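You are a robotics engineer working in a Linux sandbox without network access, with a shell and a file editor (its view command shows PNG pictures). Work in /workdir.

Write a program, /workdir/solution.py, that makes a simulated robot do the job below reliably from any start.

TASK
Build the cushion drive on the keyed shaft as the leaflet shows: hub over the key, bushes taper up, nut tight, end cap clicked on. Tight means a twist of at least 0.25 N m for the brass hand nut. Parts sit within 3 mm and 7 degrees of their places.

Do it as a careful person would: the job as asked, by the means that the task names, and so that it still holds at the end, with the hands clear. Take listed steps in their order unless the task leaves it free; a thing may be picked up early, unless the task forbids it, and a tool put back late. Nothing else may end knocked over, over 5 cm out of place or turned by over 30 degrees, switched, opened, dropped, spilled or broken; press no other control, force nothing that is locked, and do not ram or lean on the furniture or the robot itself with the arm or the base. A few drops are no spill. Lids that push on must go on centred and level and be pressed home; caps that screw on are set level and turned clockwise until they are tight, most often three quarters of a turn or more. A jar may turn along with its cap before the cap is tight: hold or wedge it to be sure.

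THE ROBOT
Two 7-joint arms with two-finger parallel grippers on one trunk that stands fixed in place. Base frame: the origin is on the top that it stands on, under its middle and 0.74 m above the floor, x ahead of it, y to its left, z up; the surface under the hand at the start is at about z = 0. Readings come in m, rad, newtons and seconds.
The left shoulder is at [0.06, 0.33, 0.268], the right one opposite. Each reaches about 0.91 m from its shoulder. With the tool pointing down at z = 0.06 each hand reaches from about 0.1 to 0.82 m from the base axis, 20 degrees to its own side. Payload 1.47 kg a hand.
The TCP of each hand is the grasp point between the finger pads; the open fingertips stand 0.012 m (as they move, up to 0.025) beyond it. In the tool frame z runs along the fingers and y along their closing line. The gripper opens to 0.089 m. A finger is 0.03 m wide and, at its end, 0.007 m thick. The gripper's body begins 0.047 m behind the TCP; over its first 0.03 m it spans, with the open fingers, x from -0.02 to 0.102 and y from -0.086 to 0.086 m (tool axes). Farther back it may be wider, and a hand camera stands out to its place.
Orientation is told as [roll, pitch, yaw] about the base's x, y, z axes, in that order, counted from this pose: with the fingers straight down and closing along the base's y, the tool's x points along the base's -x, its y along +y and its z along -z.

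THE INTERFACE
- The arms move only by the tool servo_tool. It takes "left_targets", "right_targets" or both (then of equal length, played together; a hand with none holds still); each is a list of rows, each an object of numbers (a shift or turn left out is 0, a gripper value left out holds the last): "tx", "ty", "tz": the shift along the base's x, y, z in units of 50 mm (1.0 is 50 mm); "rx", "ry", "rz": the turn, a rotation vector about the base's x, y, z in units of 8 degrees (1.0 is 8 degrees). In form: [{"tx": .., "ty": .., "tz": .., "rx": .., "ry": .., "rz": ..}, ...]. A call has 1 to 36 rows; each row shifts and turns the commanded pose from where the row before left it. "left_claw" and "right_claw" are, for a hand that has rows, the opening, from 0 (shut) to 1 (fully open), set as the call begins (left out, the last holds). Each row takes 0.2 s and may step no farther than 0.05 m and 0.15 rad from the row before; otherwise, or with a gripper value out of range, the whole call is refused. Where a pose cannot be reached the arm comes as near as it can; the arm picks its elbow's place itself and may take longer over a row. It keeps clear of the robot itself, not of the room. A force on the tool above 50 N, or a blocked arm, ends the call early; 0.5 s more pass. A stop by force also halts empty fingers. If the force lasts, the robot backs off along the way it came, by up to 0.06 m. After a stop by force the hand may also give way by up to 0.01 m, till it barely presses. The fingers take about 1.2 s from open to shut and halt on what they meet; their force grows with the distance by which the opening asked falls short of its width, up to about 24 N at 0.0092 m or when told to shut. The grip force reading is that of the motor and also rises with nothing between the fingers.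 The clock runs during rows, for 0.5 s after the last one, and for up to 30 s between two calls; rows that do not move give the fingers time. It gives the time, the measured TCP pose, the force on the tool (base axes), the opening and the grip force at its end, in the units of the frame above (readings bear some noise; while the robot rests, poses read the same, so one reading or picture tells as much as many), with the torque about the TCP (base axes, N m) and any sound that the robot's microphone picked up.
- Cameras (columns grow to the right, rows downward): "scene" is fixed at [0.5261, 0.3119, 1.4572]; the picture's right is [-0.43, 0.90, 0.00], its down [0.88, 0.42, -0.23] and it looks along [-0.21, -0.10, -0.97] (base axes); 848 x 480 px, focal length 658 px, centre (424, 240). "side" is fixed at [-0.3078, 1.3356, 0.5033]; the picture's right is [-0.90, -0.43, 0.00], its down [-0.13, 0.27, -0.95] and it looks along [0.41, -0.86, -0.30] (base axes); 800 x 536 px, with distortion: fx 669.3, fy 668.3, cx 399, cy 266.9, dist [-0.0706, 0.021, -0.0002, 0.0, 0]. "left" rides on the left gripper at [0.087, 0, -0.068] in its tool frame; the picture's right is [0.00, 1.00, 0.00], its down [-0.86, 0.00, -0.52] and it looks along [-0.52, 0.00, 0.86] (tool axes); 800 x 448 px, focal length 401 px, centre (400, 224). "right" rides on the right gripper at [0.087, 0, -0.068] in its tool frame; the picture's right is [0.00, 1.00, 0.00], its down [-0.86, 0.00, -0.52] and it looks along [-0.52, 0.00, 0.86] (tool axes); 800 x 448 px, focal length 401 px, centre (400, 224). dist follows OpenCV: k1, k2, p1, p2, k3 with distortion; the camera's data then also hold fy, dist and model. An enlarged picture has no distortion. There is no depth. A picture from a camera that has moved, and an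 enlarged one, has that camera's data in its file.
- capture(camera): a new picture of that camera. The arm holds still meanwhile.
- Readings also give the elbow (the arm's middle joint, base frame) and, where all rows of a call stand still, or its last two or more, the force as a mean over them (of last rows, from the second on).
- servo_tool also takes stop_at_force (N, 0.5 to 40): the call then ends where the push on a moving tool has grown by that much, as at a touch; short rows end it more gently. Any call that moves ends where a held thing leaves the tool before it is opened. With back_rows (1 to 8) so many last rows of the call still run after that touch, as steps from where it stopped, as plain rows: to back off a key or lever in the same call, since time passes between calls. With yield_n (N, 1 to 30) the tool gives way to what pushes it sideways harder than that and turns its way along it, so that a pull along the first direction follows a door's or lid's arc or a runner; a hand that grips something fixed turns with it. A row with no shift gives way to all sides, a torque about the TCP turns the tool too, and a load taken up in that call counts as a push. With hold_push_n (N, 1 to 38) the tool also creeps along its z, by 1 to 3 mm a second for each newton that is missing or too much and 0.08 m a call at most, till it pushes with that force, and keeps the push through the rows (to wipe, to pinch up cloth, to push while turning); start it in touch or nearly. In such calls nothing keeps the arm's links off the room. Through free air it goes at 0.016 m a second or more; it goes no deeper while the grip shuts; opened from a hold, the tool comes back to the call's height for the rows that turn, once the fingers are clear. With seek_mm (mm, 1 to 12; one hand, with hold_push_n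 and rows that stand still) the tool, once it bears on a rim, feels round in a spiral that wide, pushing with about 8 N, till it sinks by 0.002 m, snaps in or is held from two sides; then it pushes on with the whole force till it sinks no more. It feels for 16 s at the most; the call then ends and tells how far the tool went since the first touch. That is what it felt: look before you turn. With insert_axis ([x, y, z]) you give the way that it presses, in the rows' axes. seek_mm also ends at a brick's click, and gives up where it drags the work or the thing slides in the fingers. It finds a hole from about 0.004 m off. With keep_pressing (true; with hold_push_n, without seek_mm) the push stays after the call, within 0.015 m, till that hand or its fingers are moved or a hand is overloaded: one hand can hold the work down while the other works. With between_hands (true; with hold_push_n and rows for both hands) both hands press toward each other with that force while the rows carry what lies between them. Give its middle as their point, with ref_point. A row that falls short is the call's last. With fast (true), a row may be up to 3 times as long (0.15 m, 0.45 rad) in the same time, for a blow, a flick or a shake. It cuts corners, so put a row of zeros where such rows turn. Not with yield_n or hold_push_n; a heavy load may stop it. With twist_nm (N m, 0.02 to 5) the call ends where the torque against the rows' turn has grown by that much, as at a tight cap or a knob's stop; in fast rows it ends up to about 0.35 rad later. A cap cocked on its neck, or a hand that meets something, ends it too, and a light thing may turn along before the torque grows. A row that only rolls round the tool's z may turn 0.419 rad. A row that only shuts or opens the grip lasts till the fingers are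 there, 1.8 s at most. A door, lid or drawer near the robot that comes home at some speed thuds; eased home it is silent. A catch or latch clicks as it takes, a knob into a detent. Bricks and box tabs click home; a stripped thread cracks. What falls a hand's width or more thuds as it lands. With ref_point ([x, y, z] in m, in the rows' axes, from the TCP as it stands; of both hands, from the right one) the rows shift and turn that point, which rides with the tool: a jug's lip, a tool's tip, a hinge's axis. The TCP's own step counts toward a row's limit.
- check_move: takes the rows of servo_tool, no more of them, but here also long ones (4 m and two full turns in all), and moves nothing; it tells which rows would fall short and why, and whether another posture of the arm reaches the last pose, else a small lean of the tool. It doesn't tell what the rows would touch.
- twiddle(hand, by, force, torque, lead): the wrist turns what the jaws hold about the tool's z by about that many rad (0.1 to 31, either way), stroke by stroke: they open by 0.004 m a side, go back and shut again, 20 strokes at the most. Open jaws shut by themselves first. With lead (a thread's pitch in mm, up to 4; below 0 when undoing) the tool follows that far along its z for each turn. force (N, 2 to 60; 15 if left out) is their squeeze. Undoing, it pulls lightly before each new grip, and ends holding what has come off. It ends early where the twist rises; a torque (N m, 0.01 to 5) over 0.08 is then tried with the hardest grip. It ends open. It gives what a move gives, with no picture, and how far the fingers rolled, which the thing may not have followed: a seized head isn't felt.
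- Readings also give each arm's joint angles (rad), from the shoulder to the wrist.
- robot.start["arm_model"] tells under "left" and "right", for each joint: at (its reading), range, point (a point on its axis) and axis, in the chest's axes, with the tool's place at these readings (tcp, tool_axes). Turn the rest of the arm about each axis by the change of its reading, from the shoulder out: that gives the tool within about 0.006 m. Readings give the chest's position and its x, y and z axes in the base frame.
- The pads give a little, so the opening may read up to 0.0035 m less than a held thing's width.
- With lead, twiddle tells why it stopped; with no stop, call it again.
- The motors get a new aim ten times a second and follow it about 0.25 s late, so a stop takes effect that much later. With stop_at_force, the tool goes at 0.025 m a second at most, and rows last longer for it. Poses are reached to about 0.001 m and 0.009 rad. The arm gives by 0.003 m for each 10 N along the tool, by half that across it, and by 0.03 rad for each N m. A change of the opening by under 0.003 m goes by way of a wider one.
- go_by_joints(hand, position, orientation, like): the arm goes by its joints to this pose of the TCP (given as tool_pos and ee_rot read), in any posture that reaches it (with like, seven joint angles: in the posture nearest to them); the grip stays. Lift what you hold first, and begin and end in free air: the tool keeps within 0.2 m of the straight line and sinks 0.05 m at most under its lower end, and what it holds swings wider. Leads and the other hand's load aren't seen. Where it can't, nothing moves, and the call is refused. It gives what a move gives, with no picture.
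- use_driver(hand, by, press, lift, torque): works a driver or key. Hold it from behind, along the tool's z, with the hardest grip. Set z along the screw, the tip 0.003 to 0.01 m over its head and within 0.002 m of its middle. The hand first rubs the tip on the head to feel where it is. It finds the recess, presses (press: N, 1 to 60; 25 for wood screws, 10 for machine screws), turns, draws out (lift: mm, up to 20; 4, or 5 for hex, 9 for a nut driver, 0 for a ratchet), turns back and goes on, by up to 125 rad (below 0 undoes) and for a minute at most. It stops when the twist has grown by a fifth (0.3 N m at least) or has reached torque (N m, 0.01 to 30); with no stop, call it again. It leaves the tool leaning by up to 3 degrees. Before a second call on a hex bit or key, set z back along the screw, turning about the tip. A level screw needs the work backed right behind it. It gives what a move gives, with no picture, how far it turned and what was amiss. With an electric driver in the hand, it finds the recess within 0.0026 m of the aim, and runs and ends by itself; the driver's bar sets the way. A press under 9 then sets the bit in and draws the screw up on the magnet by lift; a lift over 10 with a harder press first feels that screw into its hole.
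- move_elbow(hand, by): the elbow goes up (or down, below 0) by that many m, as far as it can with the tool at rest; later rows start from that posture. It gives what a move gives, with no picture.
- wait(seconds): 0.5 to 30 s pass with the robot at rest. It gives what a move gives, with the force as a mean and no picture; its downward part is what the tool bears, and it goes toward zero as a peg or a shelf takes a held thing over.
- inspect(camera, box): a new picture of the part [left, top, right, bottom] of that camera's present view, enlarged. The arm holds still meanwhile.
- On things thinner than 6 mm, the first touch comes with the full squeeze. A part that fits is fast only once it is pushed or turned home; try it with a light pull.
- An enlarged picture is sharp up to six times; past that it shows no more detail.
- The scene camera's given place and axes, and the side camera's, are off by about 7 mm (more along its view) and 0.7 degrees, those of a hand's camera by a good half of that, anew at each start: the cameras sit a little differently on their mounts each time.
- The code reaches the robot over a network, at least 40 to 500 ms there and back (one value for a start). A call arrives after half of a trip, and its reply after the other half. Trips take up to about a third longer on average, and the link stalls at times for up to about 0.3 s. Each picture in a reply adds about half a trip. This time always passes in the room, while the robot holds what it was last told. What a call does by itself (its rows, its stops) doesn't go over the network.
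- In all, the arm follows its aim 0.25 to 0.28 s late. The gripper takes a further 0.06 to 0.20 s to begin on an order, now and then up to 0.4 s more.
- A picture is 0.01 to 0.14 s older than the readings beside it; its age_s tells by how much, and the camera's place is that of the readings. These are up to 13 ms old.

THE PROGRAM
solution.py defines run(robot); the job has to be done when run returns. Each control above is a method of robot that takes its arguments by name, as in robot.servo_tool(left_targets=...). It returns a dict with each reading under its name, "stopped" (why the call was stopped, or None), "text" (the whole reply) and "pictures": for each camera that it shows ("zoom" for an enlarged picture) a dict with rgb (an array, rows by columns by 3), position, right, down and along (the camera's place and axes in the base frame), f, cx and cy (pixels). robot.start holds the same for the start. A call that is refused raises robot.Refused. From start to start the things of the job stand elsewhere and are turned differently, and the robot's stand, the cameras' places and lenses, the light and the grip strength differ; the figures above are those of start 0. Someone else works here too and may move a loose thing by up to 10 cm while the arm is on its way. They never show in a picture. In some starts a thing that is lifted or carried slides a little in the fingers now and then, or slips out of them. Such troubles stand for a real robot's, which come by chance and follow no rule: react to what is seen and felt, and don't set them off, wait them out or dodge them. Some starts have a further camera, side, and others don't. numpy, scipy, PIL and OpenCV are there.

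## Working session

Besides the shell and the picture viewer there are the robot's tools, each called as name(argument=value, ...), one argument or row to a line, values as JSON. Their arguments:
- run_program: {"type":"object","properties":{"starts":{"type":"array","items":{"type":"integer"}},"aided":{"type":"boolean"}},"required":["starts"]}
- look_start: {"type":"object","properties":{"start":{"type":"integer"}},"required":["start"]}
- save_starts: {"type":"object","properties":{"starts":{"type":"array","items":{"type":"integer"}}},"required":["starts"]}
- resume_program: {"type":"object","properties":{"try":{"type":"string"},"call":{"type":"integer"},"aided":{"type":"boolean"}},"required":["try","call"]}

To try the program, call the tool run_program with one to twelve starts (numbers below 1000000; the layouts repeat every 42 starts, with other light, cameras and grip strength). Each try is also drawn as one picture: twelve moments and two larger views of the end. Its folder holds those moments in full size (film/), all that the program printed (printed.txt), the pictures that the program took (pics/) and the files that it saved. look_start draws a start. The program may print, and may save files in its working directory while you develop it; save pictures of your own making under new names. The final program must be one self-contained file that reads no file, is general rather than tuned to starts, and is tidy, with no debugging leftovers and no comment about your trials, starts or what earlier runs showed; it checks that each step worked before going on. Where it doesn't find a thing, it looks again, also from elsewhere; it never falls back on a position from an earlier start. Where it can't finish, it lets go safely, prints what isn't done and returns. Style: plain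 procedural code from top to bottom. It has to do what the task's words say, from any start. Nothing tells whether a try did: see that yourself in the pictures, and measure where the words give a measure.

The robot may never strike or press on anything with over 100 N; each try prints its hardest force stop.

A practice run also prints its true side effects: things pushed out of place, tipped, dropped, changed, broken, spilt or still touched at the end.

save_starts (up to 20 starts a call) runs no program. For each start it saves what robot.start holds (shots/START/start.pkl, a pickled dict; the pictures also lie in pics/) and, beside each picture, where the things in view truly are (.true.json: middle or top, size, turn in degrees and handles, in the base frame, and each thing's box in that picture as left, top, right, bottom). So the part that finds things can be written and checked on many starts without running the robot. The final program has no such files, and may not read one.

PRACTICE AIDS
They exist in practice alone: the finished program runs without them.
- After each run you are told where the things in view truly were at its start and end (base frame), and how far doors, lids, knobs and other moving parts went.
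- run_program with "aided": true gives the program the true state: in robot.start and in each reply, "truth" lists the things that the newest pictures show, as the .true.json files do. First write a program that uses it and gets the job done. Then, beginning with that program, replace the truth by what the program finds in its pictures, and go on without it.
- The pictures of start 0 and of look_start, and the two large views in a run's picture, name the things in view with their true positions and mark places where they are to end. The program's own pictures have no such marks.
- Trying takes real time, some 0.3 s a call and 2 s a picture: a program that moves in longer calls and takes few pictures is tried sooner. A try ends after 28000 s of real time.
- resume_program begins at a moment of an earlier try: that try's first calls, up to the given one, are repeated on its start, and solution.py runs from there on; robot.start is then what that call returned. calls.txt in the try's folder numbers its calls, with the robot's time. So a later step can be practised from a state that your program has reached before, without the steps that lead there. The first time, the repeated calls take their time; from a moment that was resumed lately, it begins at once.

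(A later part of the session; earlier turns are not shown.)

```bash
cd /workdir/dev; cat src/50_plan.py src/60_job.py
```

```text
# ---------------------------------------------------------------- planning

# The face by which a part is held: its radius and its lowest and highest point, in mm.
FACE = {"hub": (17, 33, 46), "pin": (6, 12, 34.3), "bush": (11, 1, 17), "sleeve": (21, 26, 37),
        "pulley": (26.9, 23.5, 32), "washer": (26, 0.5, 7.5), "spacer": (15.9, 2, 16.5), "nut": (19.6, 6, 18),
        "cap": (9.5, 1, 13.5)}
# The turn after which a part fits its place again; parts not named fit at any turn.
PERIOD = {"hub": 360, "pulley": 60}
YAWS = np.arange(0, 360, 15)
YAW_TURNS = turn(np.radians(YAWS)[:, None] * UP)
STEEPEST = np.radians(62)
# The arms keep their hands this far from the axes of their stands.
STAND_ROOM = 0.086
# A squat part that has to be turned over is let go this far over the bench, to make room for the fingers.
DROP = 0.005
SIGHT_LINE = np.linspace(CAMERA, [0.025, 0, -0.005], 12)


def nearer_hand(point):
    return "left" if point[1] > 0 else "right"


def grip_width(kind):
    return 2 * FACE[kind][0] * MM


def holds_of(kind):
    """For each pitch of the tool against a part: the tool's axes, its places in the part's frame and their costs."""
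    if kind not in STATE["holds"]:
        _, low, high = np.array(FACE[kind]) * MM
        line = np.linspace(low, high, 50)[:, None] * UP
        tip, fingers = tip_reach(grip_width(kind)), hand_points(grip_width(kind) + 0.003)
        fingers = fingers[(fingers[:, 1] >= 0) & (fingers[:, 2] > -0.07)]
        tips = grid(0.024, 0.0015, [[0.55, 0, 0], UP]) + UP * (low + high) / 2
        STATE["holds"][kind] = []
        for pitch in np.radians(np.arange(-180, 180, 10)):
            axes = tool_axes(0, pitch)
            local, places = (line - tips[:, None]) @ axes, tips - axes[:, 2] * tip
            touch = (abs(local[..., 0]) < 0.014) & (local[..., 2] < -0.0005) & (local[..., 2] > -0.03)
            length = touch.mean(1) * (high - low)
            enough = min(0.014, high - low)
            fits = length > 0.3 * enough
            fits[fits] = distance_to(make_thing(kind, [0, 0, 0]), fingers @ axes.T + places[fits, None]).min(1) > 0.0011
            costs = 4 * np.maximum(1 - length / enough, 0) ** 2 + length / 0.1 + abs(tips[:, 0]) / 0.02
            STATE["holds"][kind].append((axes, places[fits], costs[fits]))
    return STATE["holds"][kind]


def squared_up(part):
    """A round part with its frame turned so that y lies level."""
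    axis = part["R"][:, 2]
    if part["kind"] in PERIOD:
        return part
    if abs(axis[2]) > 0.9999:
        axis = part["p"] - SHOULDER[nearer_hand(part["p"])]
    return {**part, "R": turn(UP * heading(axis)) @ turn([0, tilt_of(part), 0])}


def likely_holds(part, seat, coaxial):
    """A few holds at each pitch that keep the fingers off the ground at both ends: (least cost, cost, place, axes)."""
    holds, pad = [], corners(*finger_boxes(grip_width(part["kind"]))[0])
    for axes, places, costs in holds_of(part["kind"]):
        pads, leans, room = pad @ axes.T + places[:, None], [], 1.0
        for thing in (part, seat):
            ups = thing["R"][2] @ YAW_TURNS
            up = ups[(ups @ axes[:, 2]).argmin()]
            leans.append(np.arccos(np.clip(-up @ axes[:, 2], -1, 1)))
            lowest = (EDGES[part["kind"]][:, :3] @ up).min()
            under = np.clip(thing["p"][2] + lowest - floor_at(middle(thing), STATE["things"]), 0, DROP)
            room = np.minimum(room, (pads @ up).min(1) - lowest + under)
        fits = (room > 0.0012) & ((abs(places[:, 0]) < 1e-4) & (axes[2, 2] < -0.999) | (not coaxial))
        if max(leans) < STEEPEST and fits.any():
            costs = np.where(fits, costs + np.maximum(1 - room / 0.004, 0), np.inf)
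            choices = {(costs + places @ (axes[:, 2] * shallow)).argmin()
                       for shallow in (0, 130, [400, 0, 0], [1500, 0, 0], 500 * UP)}
            holds += [(costs[i] + sum(leans), costs[i], places[i], axes) for i in choices]
    return sorted(holds, key=lambda hold: hold[0])


def rate_poses(parts, hold, widths, things, wanted):
    """The tool's poses round parts for one hold, with a cost that is endless where the hand doesn't fit."""
    frames = np.vstack([part["R"] @ YAW_TURNS for part in parts])
    places = frames @ hold[0] + np.repeat([part["p"] for part in parts], len(YAWS), 0)
    axes = frames @ hold[1]
    lean = np.arccos(np.clip(-axes[:, 2, 2], -1, 1))
    gaps = np.where((lean < STEEPEST) & (abs(axes[:, 2, 1]) < 0.1), 1.0, 0.0)
    opened = hand_points(widths[-1])
    for foot in SHOULDER.values():
        if np.linalg.norm(parts[0]["p"] - foot) < 0.25:
            away = np.linalg.norm((opened @ axes.transpose(0, 2, 1) + places[:, None] - foot)[..., :2], axis=2)
            gaps *= away.min(1) > STAND_ROOM
    for points, back in ((finger_points(widths[-1]), 0), (hand_points(*widths), 0), (opened, 0.03)):
        fits = gaps > 0.001
        if fits.any():
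            gaps[fits] = np.minimum(gaps[fits], clearance(points - UP * back, places[fits], axes[fits], things))
    hidden = clearance(SIGHT_LINE, places, axes, known("shaft")) < 0.012
    return places, axes, np.where(gaps > 0.001, lean + hidden + 2 * np.maximum(1 - gaps / wanted, 0) ** 2, np.inf)


def rate_reach(hand, places, axes, costs, banned):
    """Add how hard the poses are for an arm to reach; gives the wrist's angles too."""
    costs, wrist = costs.copy(), np.zeros(len(costs))
    for bad_hand, (place, bad_axes) in banned:
        if bad_hand == hand:
            costs[(np.linalg.norm(places - place, axis=1) < 0.03) & (np.sum(axes * bad_axes, (1, 2)) > 2.9)] = np.inf
    reach = np.linalg.norm((places - 0.27 * axes[:, :, 2] - SHOULDER[hand])[:, :2], axis=1)
    fits = np.isfinite(costs) & (reach > 0.13) & (reach < 0.68)
    costs[~fits] = np.inf
    if fits.any():
        places, axes, reach = places[fits], axes[fits], reach[fits]
        joints, room = inverse(hand, places, axes)
        points, pole = forward(hand, joints)[2], known("pole")[0]
        links = np.vstack([np.linspace(points[:, 3], points[:, 4], 10), np.linspace(points[:, 5], places, 6)])
        from_pole = np.linalg.norm(((links - pole["p"]) @ pole["R"])[..., :2], axis=2).min(0)
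        links = np.vstack([links, [places + axes @ CAMERA / 2]])
        from_other = np.linalg.norm((links - SHOULDER[OTHER[hand]])[..., :2], axis=2).min(0)
        costs[fits] += (np.where((from_pole > 0.11) & (from_other > 0.21) & (room > 0.02), 0, np.inf)
                        + 0.04 / np.maximum(room, 0.02) + 0.3 * abs(joints[:, 4]) + abs(reach - 0.3) / 2
                        + 10 * np.maximum(0.2 - reach, 0) + 4 * np.maximum(reach - 0.5, 0)
                        + 10 * np.maximum(0.26 - from_other, 0))
        wrist[fits] = joints[:, 6]
    return costs, wrist


def plan_transfer(part, seats, banned=(), coaxial=False):
    """Choose hand, pose and opening for taking a part to one of the seats; None where there is no way."""
    width, others, part = grip_width(part["kind"]), all_but(part), squared_up(part)
    matched = np.tile((YAWS[:, None] - YAWS) % PERIOD.get(part["kind"], 15) == 0, len(seats))
    openings = [(0, [width, width + 0.014]), (0.6, [width, width + 0.007]), (0.8, np.linspace(width, OPEN, 7))]
    best = {"cost": np.inf}
    for least, hold_cost, *hold in likely_holds(part, seats[0], coaxial):
        if 1.3 * least + 0.4 > best["cost"]:
            break
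        puts, put_costs = None, {}
        for extra, widths in openings:
            if least + extra + 0.4 > best["cost"]:
                break
            picks = rate_poses([part], hold, widths, others, 0.007)
            for hand in SHOULDER:
                pick_cost, pick_wrist = rate_reach(hand, *picks, banned)
                if hold_cost + extra + pick_cost.min() >= best["cost"]:
                    continue
                puts = puts or rate_poses(seats, hold, [width, width + 0.006], others, 0.004)
                put_cost, put_wrist = put_costs[hand] = put_costs.get(hand) or rate_reach(hand, *puts, banned)
                costs = np.where(matched, pick_cost[:, None] + put_cost, np.inf) + hold_cost + extra
                costs += 0.15 * abs(pick_wrist[:, None] - put_wrist) + 0.3 * STATE["parked"][hand]
                i, j = np.unravel_index(costs.argmin(), costs.shape)
                if costs[i, j] < best["cost"]:
                    best = {"cost": costs[i, j], "hand": hand, "opening": widths[-1], "seats": seats,
                            "pick": (picks[0][i], picks[1][i])}
    return best if "hand" in best else None


def plan_put(hand, part, seats, banned):
    """The best seat for the part in a hand and the tool's pose there; None where there is none."""
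    (place, axes), width, frame = tool_pose(hand), grip_width(part["kind"]), part["R"]
    if part["kind"] not in PERIOD:
        frame = frame @ turn(UP * (heading(axes[:, 1] @ frame) + np.pi / 2))
    hold = (place - part["p"]) @ frame, frame.T @ axes
    nearly = [{**seat, "p": seat["p"] + UP * 0.002} for seat in seats]
    puts = rate_poses(nearly, hold, [width, width + 0.006], all_but(part), 0.004)
    costs, wrist = rate_reach(hand, *puts, banned)
    costs += np.where(np.tile(YAWS % PERIOD.get(part["kind"], 15), len(seats)), np.inf, 0)
    best = (costs + 0.15 * abs(wrist - reading(hand, "joint angles")[6])).argmin()
    return (seats[best // len(YAWS)], (puts[0][best], puts[1][best])) if np.isfinite(costs[best]) else None


def resting_places(part, tilt):
    """Roomy places on the bench, within easy reach of one arm or both, for setting a part down at a tilt."""
    spots = grid(0.52, 0.02) + [0.3, 0, 0]
    spots = spots[abs(spots[:, 0] - 0.32) < 0.17]
    room = np.min([distance_to(thing, spots + UP * 0.01) for thing in all_but(part)], axis=0)
    worth = np.minimum(room, 0.09) - 0.03 * np.linalg.norm(spots - part["p"], axis=1)
    awkward = [np.maximum(abs(np.linalg.norm(spots - foot, axis=1) - 0.39) - 0.08, 0) for foot in SHOULDER.values()]
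    drop = DROP * (part["kind"] != "pin" and abs(tilt - tilt_of(part)) > 0.5)
    yaws = np.radians(np.arange(0, 360, 45 if 0 < tilt < np.pi else 360))
    return [{**resting(part["kind"], spots[best], tilt, yaw, drop), "drop": drop} for yaw in yaws
            for best in {(worth - penalty).argmax() for penalty in (*awkward, sum(awkward))}]


def landed(place):
    return {**place, "p": place["p"] - UP * place.get("drop", 0)}


def resting_tilts(kind):
    """Upright, lying and upside down."""
    return 0, np.radians(97 if kind == "pin" else 90), np.pi


def plan_onward(part, banned=(), stages=1):
    """A plan to the drive; with more stages, else to set the part down upright, or else lying."""
    plan = plan_transfer(part, seats_for(part["kind"]), banned, part["kind"] == "nut")
    for tilt in resting_tilts(part["kind"])[:stages - 1]:
        plan = plan or plan_transfer(part, resting_places(part, tilt), banned)
    return plan


def plan_by_bench(part, stages, banned):
    """A plan to set a part down at one of the places from which it is easiest to take onward."""
    places = resting_places(part, resting_tilts(part["kind"])[stages - 1])
    if not plan_transfer(part, places, banned):
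        return None
    things, STATE["things"] = STATE["things"], all_but(part)
    plans = [plan_onward(landed(place), banned, stages) for place in places]
    STATE["things"], costs = things, np.array([plan["cost"] if plan else np.inf for plan in plans])
    plan = None
    for limit in (costs.min() + 0.8, np.inf):
        good = [place for place, cost in zip(places, costs) if cost < limit]
        plan = plan or (plan_transfer(part, good, banned) if good else None)
    return plan


# ---------------------------------------------------------------- surveying

COUNT = {"pulley": 1, "hub": 1, "washer": 1, "sleeve": 1, "cap": 1, "nut": 1, "spacer": 1, "bush": 6, "pin": 6}
# Camera places for seeing the whole bench: bearing from the shoulder, distance, height and pitch.
SURVEY = [(100, 0.40, 0.38, -10), (55, 0.50, 0.40, -20), (30, 0.38, 0.37, 0), (20, 0.52, 0.42, -25),
          (-20, 0.52, 0.42, -25), (-50, 0.40, 0.38, -10), (-85, 0.34, 0.38, 0)]
# Camera places round a point, wide and close: side, pitch and distance.
ROUND_ABOUT = [(100, 0, 0.29), (0, -10, 0.31), (-100, 0, 0.29)]
CLOSE_BY = [(90, 0, 0.24), (-90, 0, 0.24)]


def known(kind, seated=None):
    return [thing for thing in STATE["things"]
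            if thing["kind"] == kind and seated in (None, thing.get("seated", False))]


def all_but(part):
    return [thing for thing in STATE["things"] if thing is not part]


def seats_for(kind):
    """The free places of the drive for a kind of part."""
    shaft = known("shaft")[0]
    spots, yaw = [shaft["p"]], heading(shaft["R"][:, 0]) * (kind == "hub")
    if kind == "pin":
        spots = [hub["p"] + hub["R"] @ spot for hub in known("hub", True) for spot in level(HOLE_ANGLES) * HOLE_CIRCLE]
    elif kind == "bush":
        spots = [pin["p"] for pin in known("pin", True)]
    elif kind == "pulley":
        bearings = np.array([heading(bush["p"] - shaft["p"]) for bush in known("bush", True)])
        yaw = np.angle(np.exp(6j * (bearings - HOLE_ANGLES[0])).sum()) / 6
    return [{**make_thing(kind, spot * [1, 1, 0] + UP * SEAT[kind], turn(UP * yaw)), "seated": True} for spot in spots
            if all(np.linalg.norm((spot - part["p"])[:2]) > 0.015 for part in known(kind, True))]


def survey(hand):
    """Pictures of an arm's half of the bench, each time from somewhat other places."""
    views, offset = [], [0, 12, -10][STATE["surveys"].count(hand) % 3]
    STATE["surveys"].append(hand)
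    for bearing, distance, height, pitch in SURVEY:
        bearing = OUTWARD[hand] * np.radians(bearing + offset)
        axes = tool_axes(bearing, np.radians(pitch))
        if travel(hand, (SHOULDER[hand] + level(bearing) * distance + UP * height - axes @ CAMERA, axes)):
            views.append(look(hand))
    return views


def look_at(hand, point, stations):
    """Pictures of a point from stations: side counted from the arm's bearing, pitch and distance."""
    views = []
    for side, pitch, distance in stations:
        axes = tool_axes(heading(point - SHOULDER[hand]) + np.radians(side), np.radians(pitch))
        if travel(hand, (point - axes @ (CAMERA + distance * unit(np.array([-0.37, 0, 0.93]))), axes)):
            views.append(look(hand))
    return views


def find_shaft():
    """Survey the bench till the shaft is found; gives the pictures."""
    views = []
    for _ in range(3):
        views += survey("right") + survey("left")
        shaft = find_fixture(views, "shaft", np.radians(np.arange(-90, 90, 6)))
        if shaft:
            STATE["things"].append(shaft)
            return views
    raise RuntimeError("the shaft was not found")


def measure_camera(hand, views):
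    """Measure a camera's mount on the shaft's plate; adds its pictures to the views and gives the shaft's pose."""
    shaft = known("shaft")[0]
    for side in (100, 60, 140):
        views += look_at(hand, shaft["p"] + UP * 0.017, [(-side, 0, 0.28), (100 - side, -20, 0.29), (side, 0, 0.28)])
        own = [view for view in views if view["hand"] == hand]
        measured = measure_mount(hand, views_of(own, shaft["p"], 12), shaft)
        if measured:
            return measured
    raise RuntimeError(f"the {hand} camera could not be measured on the plate")


def study_bench():
    """Find the fixtures, measure both cameras' mounts, then find the parts."""
    views, shaft = find_shaft(), known("shaft")[0]
    others = [find_fixture(views, "rack", np.radians(np.arange(-90, 90, 3))),
              find_fixture(views, "leaflet", np.radians(np.arange(-30, 30, 3)), np.radians(30))]
    others = [thing for thing in others if thing]
    STATE["things"] += others
    left, right = measure_camera("left", views), measure_camera("right", views)
    shaft.update(left, p=(left["p"] + right["p"]) / 2)
    shaft.update(face_the_key(views_of(views, shaft["p"], 6), shaft))
    for thing in others:
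        thing.update(refine(views, thing, ON_BENCH, widths=(4, 3, 2, 1.5)))
    for kind, count in COUNT.items():
        STATE["things"] += best_parts(fit_on_bench(views, kind, count, STATE["things"]), STATE["things"])[:count]
    for hub in known("hub"):
        hub.update(face_the_key(views_of(views, hub["p"]), hub))


def misses(part):
    """How often a part was looked or reached for in vain at this place."""
    return sum(np.linalg.norm(middle(part) - place) < 0.008 for place in STATE["misses"])


def likeliest(parts):
    """The best of several sightings with its worth, which each miss at that place lessens."""
    return max([(part["merit"] * 0.8 ** misses(part), part) for part in parts], key=lambda pair: pair[0],
               default=(0.0, None))


def sightings_on_things(views, kind, near):
    """Poses of a part that has come to rest on the things near a place, or on its own seat."""
    things = STATE["things"]
    carriers = [thing for thing in things if thing["kind"] in ("shaft", "rack", *HOLES)
                and distance_to(thing, near * [1, 1, 0]) < 0.1 and tilt_of(thing) < 0.1]
    parts = best_parts([pose for carrier in carriers for pose in fit_perched(views, kind, carrier, things)], things)
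    if kind == STATE["step"] and any(carrier["kind"] == "shaft" for carrier in carriers):
        fresh = [without_known_edges(view, things) for view in views_of(views, known("shaft")[0]["p"] + UP * 0.05, 3)]
        parts += [fit_on_seat(fresh, seat, things) for seat in seats_for(kind)]
    return [part for part in parts if part["merit"] > 0.25]


def find_again(kind, near):
    """Look for a missing part: round the place where it was last, round the drive, then over the whole bench."""
    hand, things, views, on_things = nearer_hand(near), STATE["things"], [], []
    for place in (near, known("shaft")[0]["p"], hand, OTHER[hand]):
        close = not isinstance(place, str)
        views += look_at(hand, place * [1, 1, 0] + UP * 0.02, ROUND_ABOUT) if close else survey(place)
        if not views:
            continue
        parts = best_parts(fit_on_bench(views, kind, COUNT[kind] - len(known(kind)), things), things)
        if close and likeliest(parts)[0] < 0.5:
            on_things += sightings_on_things(views, kind, place)
        worth, part = likeliest(parts + on_things)
        if worth > 0.34 or (part and place is OTHER[hand]):
            things.append(face_the_key(views_of(views, part["p"]), part) if kind == "hub" else part)
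            return


def lose(part):
    """A part is not where it was thought to be: forget it and look for it."""
    STATE["things"] = all_but(part)
    STATE["misses"].append(middle(part))
    find_again(part["kind"], part["p"])
```

```bash
cd /workdir/dev; cat src/70_handle.py; cat hooks.py p_inject.py p_none.py
```

```text
# ---------------------------------------------------------------- handling

def aligned(tool, part, seat):
    """The tool's pose that brings the held part to a seat by the smallest turn."""
    rotation = Rotation.align_vectors(seat["R"][:, 2], part["R"][:, 2])[0].as_matrix()
    if part["kind"] in PERIOD:
        twist = heading(seat["R"][:, 0]) - heading(rotation @ part["R"][:, 0])
        rotation = turn(UP * wrap(twist, np.radians(PERIOD[part["kind"]]))) @ rotation
    return seat["p"] + rotation @ (tool[0] - part["p"]), rotation @ tool[1]


def holding(hand, part):
    return -0.005 < reading(hand, "width") - grip_width(part["kind"]) < 0.002


def inspect_part(hand, part):
    """Measure a part from close by; tells whether it is there."""
    views, kind, blockers = [look(hand)], part["kind"], things_near(all_but(part), part["p"])
    seen = polish(views, sweep(views, part, grid(0.003, 0.0005), blockers), ON_BENCH, blockers)
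    if abs(part["R"][2, 2]) > 0.999:
        standing = fit_standing(views, kind, middle(part) * [1, 1, 0], all_but(part))
        seen = standing if standing["merit"] > seen["merit"] + 0.04 else seen
    if seen["merit"] > 0.3:
        part.update(face_the_key(views, seen) if kind == "hub" else seen)
    return seen["merit"] > 0.3


def choose_plan(part, banned, aside=False):
    """A plan straight to the drive, or else to a place on the bench where the part is easier to take."""
    plan = None if aside else plan_onward(part, banned)
    for stages, tilt in enumerate(resting_tilts(part["kind"]), 1):
        if aside:
            plan = plan or plan_transfer(part, resting_places(part, tilt), banned)
        else:
            plan = plan or plan_by_bench(part, stages, banned)
    return plan


def in_the_way(part, banned):
    """A loose neighbour without which the part could be taken."""
    things = STATE["things"]
    loose = [thing for thing in things_near(all_but(part), part["p"], 0.2)
             if thing["kind"] in COUNT and not thing.get("seated")]
    for other in sorted(loose, key=lambda thing: np.linalg.norm(thing["p"] - part["p"])):
        STATE["things"] = all_but(other)
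        plan, STATE["things"] = choose_plan(part, banned), things
        if plan:
            return other
    return None


def approach(part, aside):
    """Plan, go over the part and measure it, till the plan stands; None where there is none for now."""
    banned = []
    for _ in range(10):
        plan = choose_plan(part, banned, aside)
        if plan is None:
            other = not aside and in_the_way(part, banned)
            return transfer(other, aside=True) if other else None
        hand, pick, before = plan["hand"], plan["pick"], dict(part)
        if travel(hand, backed(pick, 0.07), plan["opening"]):
            if not inspect_part(hand, part) and not misses(part):
                return lose(part)
            plan["pick"] = aligned(pick, before, part)
            if np.linalg.norm(plan["pick"][0] - pick[0]) > 0.004 or np.sum(plan["pick"][1] * pick[1]) < 2.99:
                continue
            if within_reach(hand, plan["pick"]):
                return plan
        banned.append((hand, pick))
    return None


def grasp(plan, part):
    """Close the fingers on a part and lift it; tells whether they hold it."""
    hand, pick = plan["hand"], plan["pick"]
    move(hand, [backed(pick, 0.02)], speed=0.1)
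    if ease_to(hand, pick, 0.001) or np.linalg.norm(reading(hand, "tool_pos") - pick[0]) < 0.004:
        set_fingers(hand, 0)
        if holding(hand, part):
            place, axes = tool_pose(hand)
            across = axes[:, 1]
            part["R"] = turn(np.cross(across, part["R"][:, 2]) * (across @ part["R"][:, 2])) @ part["R"]
            part["p"] = part["p"] + across * ((place - middle(part)) @ across)
            STATE["held"][hand] = part
            rises = [seat["p"][2] + hover_over(seat) - part["p"][2] for seat in plan["seats"]
                     if np.linalg.norm((seat["p"] - part["p"])[:2]) < 0.008]
            lifted = raised(pick, max([0.012 * (plan["opening"] < OPEN), *rises]))
            move(hand, [lifted, backed(lifted, 0.04)], speed=0.1)
            return True
    set_fingers(hand, plan["opening"])
    move(hand, [backed(pick, 0.07)], speed=0.1)
    return False


def carry(hand, part, goal):
    """Carry the held part low and slowly to a pose of the tool; tells whether it got there."""
    place, axes = tool_pose(hand)
    skin = (EDGES[part["kind"]][::3, :3] @ part["R"].T + part["p"] - place) @ axes
    points = np.vstack([hand_points(grip_width(part["kind"])), skin])
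    lowest = place[2] + 0.04 - (points @ axes.T + place)[:, 2].min()
    way, _ = swing(hand, goal, points, all_but(part), lowest, 0.015)
    return bool(way) and move(hand, lowered([(place, axes), *way, goal], points, all_but(part), 0.018)[1:], speed=0.15)


def measure_held(view, part):
    """Measure how a part lies in the fingers; tells whether it lies about as it was taken."""
    axes, pivot, blockers = view["tool"][1], middle(part), known("shaft")
    still = refine([view], part, np.array([0.001, 0.0003, 0, 0, 0, 0.02]), blockers, axes, (4, 3, 2, 1.5, 1))
    slid = []
    for angle in np.radians(np.arange(-30, 31, 5)):
        rotation = turn(axes[:, 1] * angle)
        tilted = {**part, "p": pivot + rotation @ (part["p"] - pivot), "R": rotation @ part["R"]}
        slid.append(sweep([view], tilted, grid(0.009, 0.00075, axes.T[::2]), blockers))
    slid = [refine([view], pose, np.array([0.002, 0.0003, 0.002, 0.003, 0.05, 0.02]), blockers, axes)
            for pose in sorted(slid, key=lambda pose: -np.nansum(match([view], pose, blockers)))[:3]]
    merits = [max(merit([view], still, blockers), 0.15)] + [merit([view], pose, blockers) - 0.06 for pose in slid]
    before = dict(part)
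    part.update([still, *slid][np.argmax(merits)], merit=max(merits))
    return np.linalg.norm(part["p"] - before["p"]) < 0.004 and part["R"][:, 2] @ before["R"][:, 2] > 0.997


def measure_seat(view, held, seat):
    """Measure the hub under a pin, or the pin under a bush, once more; gives the seat anew."""
    if not seat.get("seated") or held["kind"] not in ("pin", "bush"):
        return seat
    under = min(known("hub" if held["kind"] == "pin" else "pin", True),
                key=lambda thing: np.linalg.norm(thing["p"] - seat["p"]))
    play = np.array([0.0002, 0.0002, 0, 0, 0, 0.03] if held["kind"] == "pin" else [0.0005, 0.0005, 0, 0, 0, 0])
    under.update(refine([view], under, play, things_near(all_but(under), held["p"]), widths=(3, 2, 1.5, 1)))
    return min(seats_for(held["kind"]), key=lambda other: np.linalg.norm(other["p"] - seat["p"]))


def entry_over(seat):
    """How far over its seat a part first has to fit."""
    return ENTRY[seat["kind"]] - seat["p"][2] if seat.get("seated") else 0.008


def hover_over(seat):
    """How far over its seat a part is carried."""
    on_shaft = seat.get("seated") and COUNT[seat["kind"]] == 1
    return HEIGHT["shaft"] + 0.012 - seat["p"][2] if on_shaft else entry_over(seat) + 0.018


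def lower(hand, part, height, force=8):
    """Lower the held part straight down till its foot is at a height or it bears."""
    move(hand, [raised(STATE["aim"][hand], height - part["p"][2])], stop_at_force=force)


def insert(hand, part, seat):
    """Lower the held part onto its seat, feeling for the way in where it bears; tells whether it is down."""
    place, axes = tool_pose(hand)
    ready = raised(aligned((place, axes), part, seat), entry_over(seat) + 0.0035)
    if hover_over(seat) > entry_over(seat) + 0.025:
        move(hand, [raised(ready, hover_over(seat) - entry_over(seat) - 0.01)], speed=0.05)
    ease_to(hand, ready, 0.0004, (part["p"] - place) @ axes)
    if not holding(hand, part) or part["p"][2] > seat["p"][2] + entry_over(seat) + 0.006:
        return False
    lower(hand, part, seat["p"][2] - 0.003)
    for spiral in (2, 4) if seat.get("seated") else ():
        if holding(hand, part) and part["p"][2] > seat["p"][2] + 0.003:
            move(hand, [STATE["aim"][hand]], hold_push_n=12, seek_mm=spiral, insert_axis=[0, 0, -1])
    return holding(hand, part) and part["p"][2] < seat["p"][2] + 0.003


def release(hand):
    """Open the fingers as far as there is room, and draw them off upward."""
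    part, (place, axes) = STATE["held"].pop(hand), tool_pose(hand)
    widths = grip_width(part["kind"]) + np.array([0.006, 0.010, 0.014, 0.020])
    gaps = np.hstack([clearance(finger_points(width), place[None], axes[None], all_but(part)) for width in widths])
    move(hand, [(place, axes)], width=widths[gaps >= min(gaps[0] - 0.001, 0.005)][-1])
    move(hand, [raised(STATE["aim"][hand], 0.075)], speed=0.1)


def deliver(hand, part, seats):
    """Bring the held part to one of the seats and leave it there; tells whether that worked."""
    banned = []
    for _ in range(5):
        choice = holding(hand, part) and plan_put(hand, part, seats, banned)
        if not choice:
            break
        seat, put = choice
        if not carry(hand, part, raised(put, hover_over(seat))):
            banned.append((hand, put))
            continue
        view = look(hand)
        if not measure_held(view, part):
            continue
        seat = measure_seat(view, part, seat)
        if insert(hand, part, seat):
            release(hand)
            part.update(landed(seat), merit=0.4)
            return True
        move(hand, [raised(put, hover_over(seat))], speed=0.05)
    return False


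def put_down(hand, part):
    return any(deliver(hand, part, resting_places(part, tilt)) for tilt in resting_tilts(part["kind"]))


def check_seated(hand, part):
    """Look whether a part sits home; one that is caught higher up counts as loose, one that is gone is sought."""
    views = [look(hand)]
    seen = fit_on_seat(views, part, all_but(part))
    if seen["merit"] < 0.25 or not seen["seated"]:
        seen = fit_on_seat(views + look_at(hand, middle(part), CLOSE_BY), part, all_but(part))
    part.update(seen)
    if seen["merit"] < 0.2:
        lose(part)


def transfer(part, aside=False):
    """Make one attempt to bring a part to the drive, or to set it aside."""
    part["attempts"] = part.get("attempts", 0) + 1
    plan = approach(part, aside)
    if plan is None:
        return
    hand = plan["hand"]
    if not grasp(plan, part):
        lose(part)
    elif deliver(hand, part, plan["seats"]):
        if part.get("seated"):
            check_seated(hand, part)
    elif not put_down(hand, part):
        if holding(hand, part):
            raise RuntimeError(f"the {part['kind']} could not be put down")
        lose(STATE["held"].pop(hand))


# ---------------------------------------------------------------- the job

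TIGHT, PITCH = 0.3, 1.5
# The height of the nut's foot when it is screwed down on the spacer.
NUT_DOWN = 0.098


def busy_hand():
    return "right" if STATE["parked"]["left"] else "left"


def next_part(kind):
    """The loose part to take next: awkward ones first, while there is room on the hub, then the nearest."""
    return min(known(kind, False), key=lambda part: (
        part.get("attempts", 0) // 2, tilt_of(part) < 0.1 and part["p"][2] < 0.02,
        np.linalg.norm(part["p"] - SHOULDER[nearer_hand(part["p"])]) > 0.17,
        np.linalg.norm(part["p"] - SHOULDER[busy_hand()])))


def fit_all(kind):
    """Bring all parts of a kind to their seats."""
    STATE["step"], searches = kind, 0
    for _ in range(2 * COUNT[kind] + 8):
        if known(kind, False):
            transfer(next_part(kind))
        elif len(known(kind)) < COUNT[kind] and searches < 3:
            searches += 1
            find_again(kind, known("shaft")[0]["p"] + level(2.1 * searches) * 0.12)
    if len(known(kind, True)) < COUNT[kind]:
        raise RuntimeError(f"a {kind} could not be {'fitted' if known(kind, False) else 'found'}")


def measure_bushes():
    """Measure all bushes anew, so that the pulley's holes meet them; any that isn't home is fitted again."""
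    views = look_at(busy_hand(), known("shaft")[0]["p"] + UP * 0.05, CLOSE_BY)
    for bush in known("bush", True):
        seen = fit_on_seat(views, bush, all_but(bush))
        if seen["merit"] > 0.25:
            bush.update(seen)
    fit_all("bush")


def over_shaft(hand, height, width):
    """The tool upright on the shaft's axis, its fingertips at a height."""
    place = known("shaft")[0]["p"] + UP * (height + tip_reach(width))
    return place, tool_axes(heading(place - SHOULDER[hand]))


def measure_height(hand, part):
    """Look from over the shaft how high a part sits on it."""
    if not travel(hand, over_shaft(hand, 0.16, 0.054), 0.054):
        raise RuntimeError("the shaft is out of reach")
    views = [look(hand)]
    part["p"] = known("shaft")[0]["p"] + UP * part["p"][2]
    part["p"] = sweep(views, part, grid(0.012, 0.0002, [UP]))["p"]
    return part["p"][2]


def try_twist(hand):
    """Grip the nut and turn on in small steps; gives the twist that it bears with the hand at rest."""
    set_fingers(hand, 0)
    for _ in range(20):
        place, axes = STATE["aim"][hand]
        move(hand, [(place, turn(-UP * 0.008) @ axes)])
        twist = abs(reading(hand, "moment")[2])
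        if twist > TIGHT:
            break
    set_fingers(hand, 0.054)
    return twist


def tighten_nut():
    """Screw the nut down till it is on the spacer and the wrist measures the twist."""
    hand, nut, width = busy_hand(), known("nut")[0], grip_width("nut")
    for _ in range(6):
        pose = over_shaft(hand, measure_height(hand, nut) + 0.005, width)
        if ease_to(hand, pose, 0.0006):
            stopped = call("twiddle", hand=hand, by=22, torque=TIGHT + 0.05, lead=PITCH)["stopped"]
            settle(hand, pose, exact=False)
            twist = try_twist(hand) if stopped else 0.0
            if twist > TIGHT and measure_height(hand, nut) < NUT_DOWN + 0.003:
                return twist
    raise RuntimeError("the nut did not come tight")


def press_cap():
    """Press on the cap with the shut fingers, unless it has snapped on already."""
    hand, cap = busy_hand(), known("cap")[0]
    for force in (10, 20, 30):
        if not STATE["snapped"]:
            top = measure_height(hand, cap) + HEIGHT["cap"]
            set_fingers(hand, 0)
            move(hand, [over_shaft(hand, top - 0.015, 0)], stop_at_force=force)
            move(hand, [raised(STATE["aim"][hand], 0.03)], speed=0.05)
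    if not STATE["snapped"]:
        raise RuntimeError("the cap was not heard to click")


def let_go():
    """Set down what is still held, and take both hands away."""
    for hand, part in list(STATE["held"].items()):
        if not put_down(hand, part):
            lower(hand, part, 0.0, force=5)
            release(hand)
    for hand in SHOULDER:
        if not STATE["parked"][hand] and not park(hand):
            move(hand, [raised(STATE["aim"][hand], least=0.3)])


def begin(robot):
    STATE.update(robot=robot, reading=robot.start, held={}, holds={}, misses=[], surveys=[], snapped=False,
                 step=None, parked={"left": False, "right": False})
    STATE["aim"] = {hand: tool_pose(hand) for hand in SHOULDER}
    STATE["things"] = [make_thing("stand", foot) for foot in SHOULDER.values()]
    STATE["things"] += [make_thing("post", [0, 0, 0]), make_thing("pole", [-0.012, 0, 0.11], turn([0, -0.22, 0]))]


def run(robot):
    begin(robot)
    left_to_do = list(SEAT)
    try:
        study_bench()
        for kind in SEAT:
            if kind == "pulley":
                measure_bushes()
            fit_all(kind)
            if kind == "nut":
                print(f"The nut is tight: {tighten_nut():.2f} N m.")
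            if kind == "cap":
                press_cap()
            left_to_do.remove(kind)
        print("The drive is built.")
    except Exception as trouble:
        print(f"Not done: {', '.join(left_to_do)}; {trouble}.")
    let_go()


# ---- dev hooks
import pickle as _pk, time as _tm
np.set_printoptions(precision=4, suppress=True, linewidth=170)
_call, _look, _move, _gbj = call, look, move, go_by_joints
DEV = {"n": 0, "log": None, "t0": _tm.time()}
def log(*a):
    if DEV["log"] is None: DEV["log"] = open("log.txt", "w")
    print(f"[{DEV['n']} {STATE['reading']['clock']:.0f}]", *a, file=DEV["log"], flush=True)
def snapshot():
    return {k: STATE[k] for k in STATE if k not in ("robot", "holds", "views", "reading")}
def call(name, **a):
    DEV["n"] += 1
    try: r = _call(name, **a)
    except STATE["robot"].Refused as e:
        DEV["n"] -= 1; log("REFUSED", name, e); raise
    DEV["reply"] = r
    if r.get("truth"): DEV["truth"] = r["truth"]
    if name == "check_move":
        if "every" not in r["text"]: log(r["text"])
        return r
    if name not in ("servo_tool", "go_by_joints", "capture", "inspect", "wait"): log(name, a, r["text"].split("clock")[0][-600:], r.get("stopped"))
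    odd = [(k, v) for k, v in r.items() if k not in STATE["robot"].start and k not in ("pictures", "text", "truth", "stopped") and "joints allow" not in k and "mean" not in k and "age" not in k and k != "taken"]
    if odd or r.get("stopped"): log("   ", name, "stopped:", (r.get("stopped") or "").split("; the commanded")[0], [o for o in odd if not o[0].startswith("stopped")])
    return r
def look(hand):
    v = _look(hand)
    p = dict(DEV["reply"]["pictures"][hand]); p["rgb"] = cv2.imencode(".png", p["rgb"])[1]
    _pk.dump((p, hand, v["tool"], v["width"], snapshot(), DEV["reply"].get("truth")), open(f"v{DEV['n']:04d}.pkl", "wb"))
    log("look", hand)
    return v
def _report(what, hand, goal, ok, extra=""):
    p, R = tool_pose(hand)
    log(what, hand, goal[0].round(3), "ok" if ok else "SHORT", "err", ((p - goal[0]) * 1000).round(1), (turn_between(goal[1], R) * 1000).round(), "F", reading(hand, "force"), "w", reading(hand, "width"), extra, ("Mz %.2f" % reading(hand, "moment")[2]) if STATE["step"] == "nut" else "")
def move(hand, poses, *a, **k):
    ok = _move(hand, poses, *a, **k); _report("move", hand, poses[-1], ok, k or ""); return ok
def go_by_joints(hand, pose, joints):
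    ok = _gbj(hand, pose, joints); _report("gbj", hand, pose, ok, "dq %.2f" % abs(reading(hand, "joint angles") - joints).max()); return ok
def show(t):
    return t and f"{t['kind']} {(t['p']*1000).round(1)} tilt {np.degrees(np.arccos(np.clip(t['R'][2,2],-1,1))):.1f} hd {np.degrees(heading(t['R'][:,2])):.0f} yaw {np.degrees(heading(t['R'][:,0])):.1f} m {t.get('merit',0):.2f}"
def true_near(part):
    NAME = {'small steel hub':'hub','drive pin':'pin','red rubber bush':'bush','bronze bearing sleeve':'sleeve','blue pulley':'pulley','thick steel washer':'washer'}
    c = [x for x in DEV.get("truth", []) if NAME.get(x["name"], x["name"].split()[-1]) == part["kind"]]
    x = min(c, key=lambda x: np.linalg.norm(x["centre"] - middle(part)), default=None)
    return x and f"| true off {((x['centre'] - middle(part)) * 1000).round(1)} tilt {x['tilt']} yaw {x['yaw']}"
def spy(name, after):
    f = globals()[name]
    def g(*a, **k):
        t0 = _tm.time(); pre = [dict(x) if isinstance(x, dict) else x for x in a]; t0 = _tm.process_time()
        r = f(*a, **k); log(f"<{name} {_tm.process_time() - t0:.1f}s>", after(r, a, pre)); return r
    globals()[name] = g
def _held(r, a, pre):
    R = a[0]["tool"][1]
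    return f"{r} shift(tool) {((middle(a[1]) - middle(pre[1])) @ R * 1000).round(2)} turn {np.degrees(turn_between(pre[1]['R'], a[1]['R']) @ R).round(1)} {show(a[1])} {true_near(a[1])}"
_lean = lambda pose: round(np.degrees(np.arccos(-pose[1][2,2].clip(-1,1))))
spy("choose_plan", lambda r, a, pre: r and f"{a[0]['kind']} {r['hand']} cost {r['cost']:.2f} open {r['opening']:.3f} lean {_lean(r['pick'])} pick {r['pick'][0]} to {'drive' if r['seats'][0].get('seated') else show(r['seats'][0])}")
spy("plan_put", lambda r, a, pre: r and f"lean {_lean(r[1])} seat {r[0]['p']}")
spy("find_again", lambda r, a, pre: [show(t) for t in known(a[0], False)])
spy("check_seated", lambda r, a, pre: f"{any(t is a[1] for t in STATE['things']) and a[1]['seated']} {show(a[1])} {true_near(a[1])}")
spy("inspect_part", lambda r, a, pre: f"{r} {show(a[1])} moved {((a[1]['p'] - pre[1]['p']) * 1000).round(1)} {true_near(a[1])}")
spy("measure_held", _held)
spy("measure_seat", lambda r, a, pre: f"moved {((r['p'] - a[2]['p']) * 1000).round(2)}")
spy("insert", lambda r, a, pre: f"{r} off seat {((a[1]['p'] - a[2]['p']) * 1000).round(1)}")
spy("study_bench", lambda r, a, pre: "\n   ".join([str(STATE["mount"])] + [show(t) for t in STATE["things"][4:]]))
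def checkpoint(tag=""):
    log("CHECKPOINT", tag); _pk.dump(snapshot(), open(f"s{DEV['n']:04d}.pkl", "wb"))
def restore(robot, blob, n):
    import base64, zlib
    st = _pk.loads(zlib.decompress(base64.b64decode(blob)))
    r = robot.wait(seconds=0.5)
    model = robot.start.get("arm_model") or st.get("arm_model")
    robot.start.update({k: v for k, v in r.items() if k != "pictures"}, arm_model=model)
    st.pop("arm_model", None)
    begin(robot); STATE.update(st); DEV["n"] = n + 1
spy("sightings_on_things", lambda r, a, pre: [show(t) + str(t.get("seated")) for t in r])
spy("measure_height", lambda r, a, pre: f"{a[1]['kind']} {r * 1000:.1f}")
spy("measure_bushes", lambda r, a, pre: f"yaw {np.degrees(heading(seats_for('pulley')[0]['R'][:, 0])):.1f} m {[round(b['merit'], 2) for b in known('bush')]}")
spy("tighten_nut", lambda r, a, pre: r)
_transfer = transfer
def transfer(part, *a, **k):
    checkpoint(part["kind"]); return _transfer(part, *a, **k)
_run = run
def run(robot):
    _run(robot); print("snapped", STATE["snapped"], round(STATE["reading"]["clock"]), "s, real", round(_tm.time() - DEV["t0"]))
spy("try_twist", lambda r, a, pre: f"{r} M {reading(a[0], 'moment')}")
RNG = np.random.default_rng()
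INJECT = {"hub": .2, "pin": .2, "bush": .25, "sleeve": .4, "pulley": .3, "washer": .4, "spacer": .4, "nut": .4, "cap": .4}
_carry, _move2 = carry, move
def carry(hand, part, goal):
    if part.get("attempts") == 1 and not part.get("injected") and RNG.random() < INJECT[part["kind"]] * 0.85 ** DEV.get("drops", 0):
        DEV["drop"] = part
    part["injected"] = True
    r = _carry(hand, part, goal); DEV.pop("drop", None); return r
def move(hand, poses, *a, **k):
    part = DEV.pop("drop", None)
    if part is None: return _move2(hand, poses, *a, **k)
    DEV["drops"] = DEV.get("drops", 0) + 1
    n = max(len(poses) - int(RNG.integers(0, min(len(poses), 12))), 1)
    _move2(hand, poses[:n], *a, **k)
    log("NOTE inject", show(part), "of", n, len(poses))
    _move2(hand, poses[n:n + 3] or [STATE["aim"][hand]], speed=0.15, width=grip_width(part["kind"]) + 0.012)
    _move2(hand, [STATE["aim"][hand]], width=0)
    return False
```

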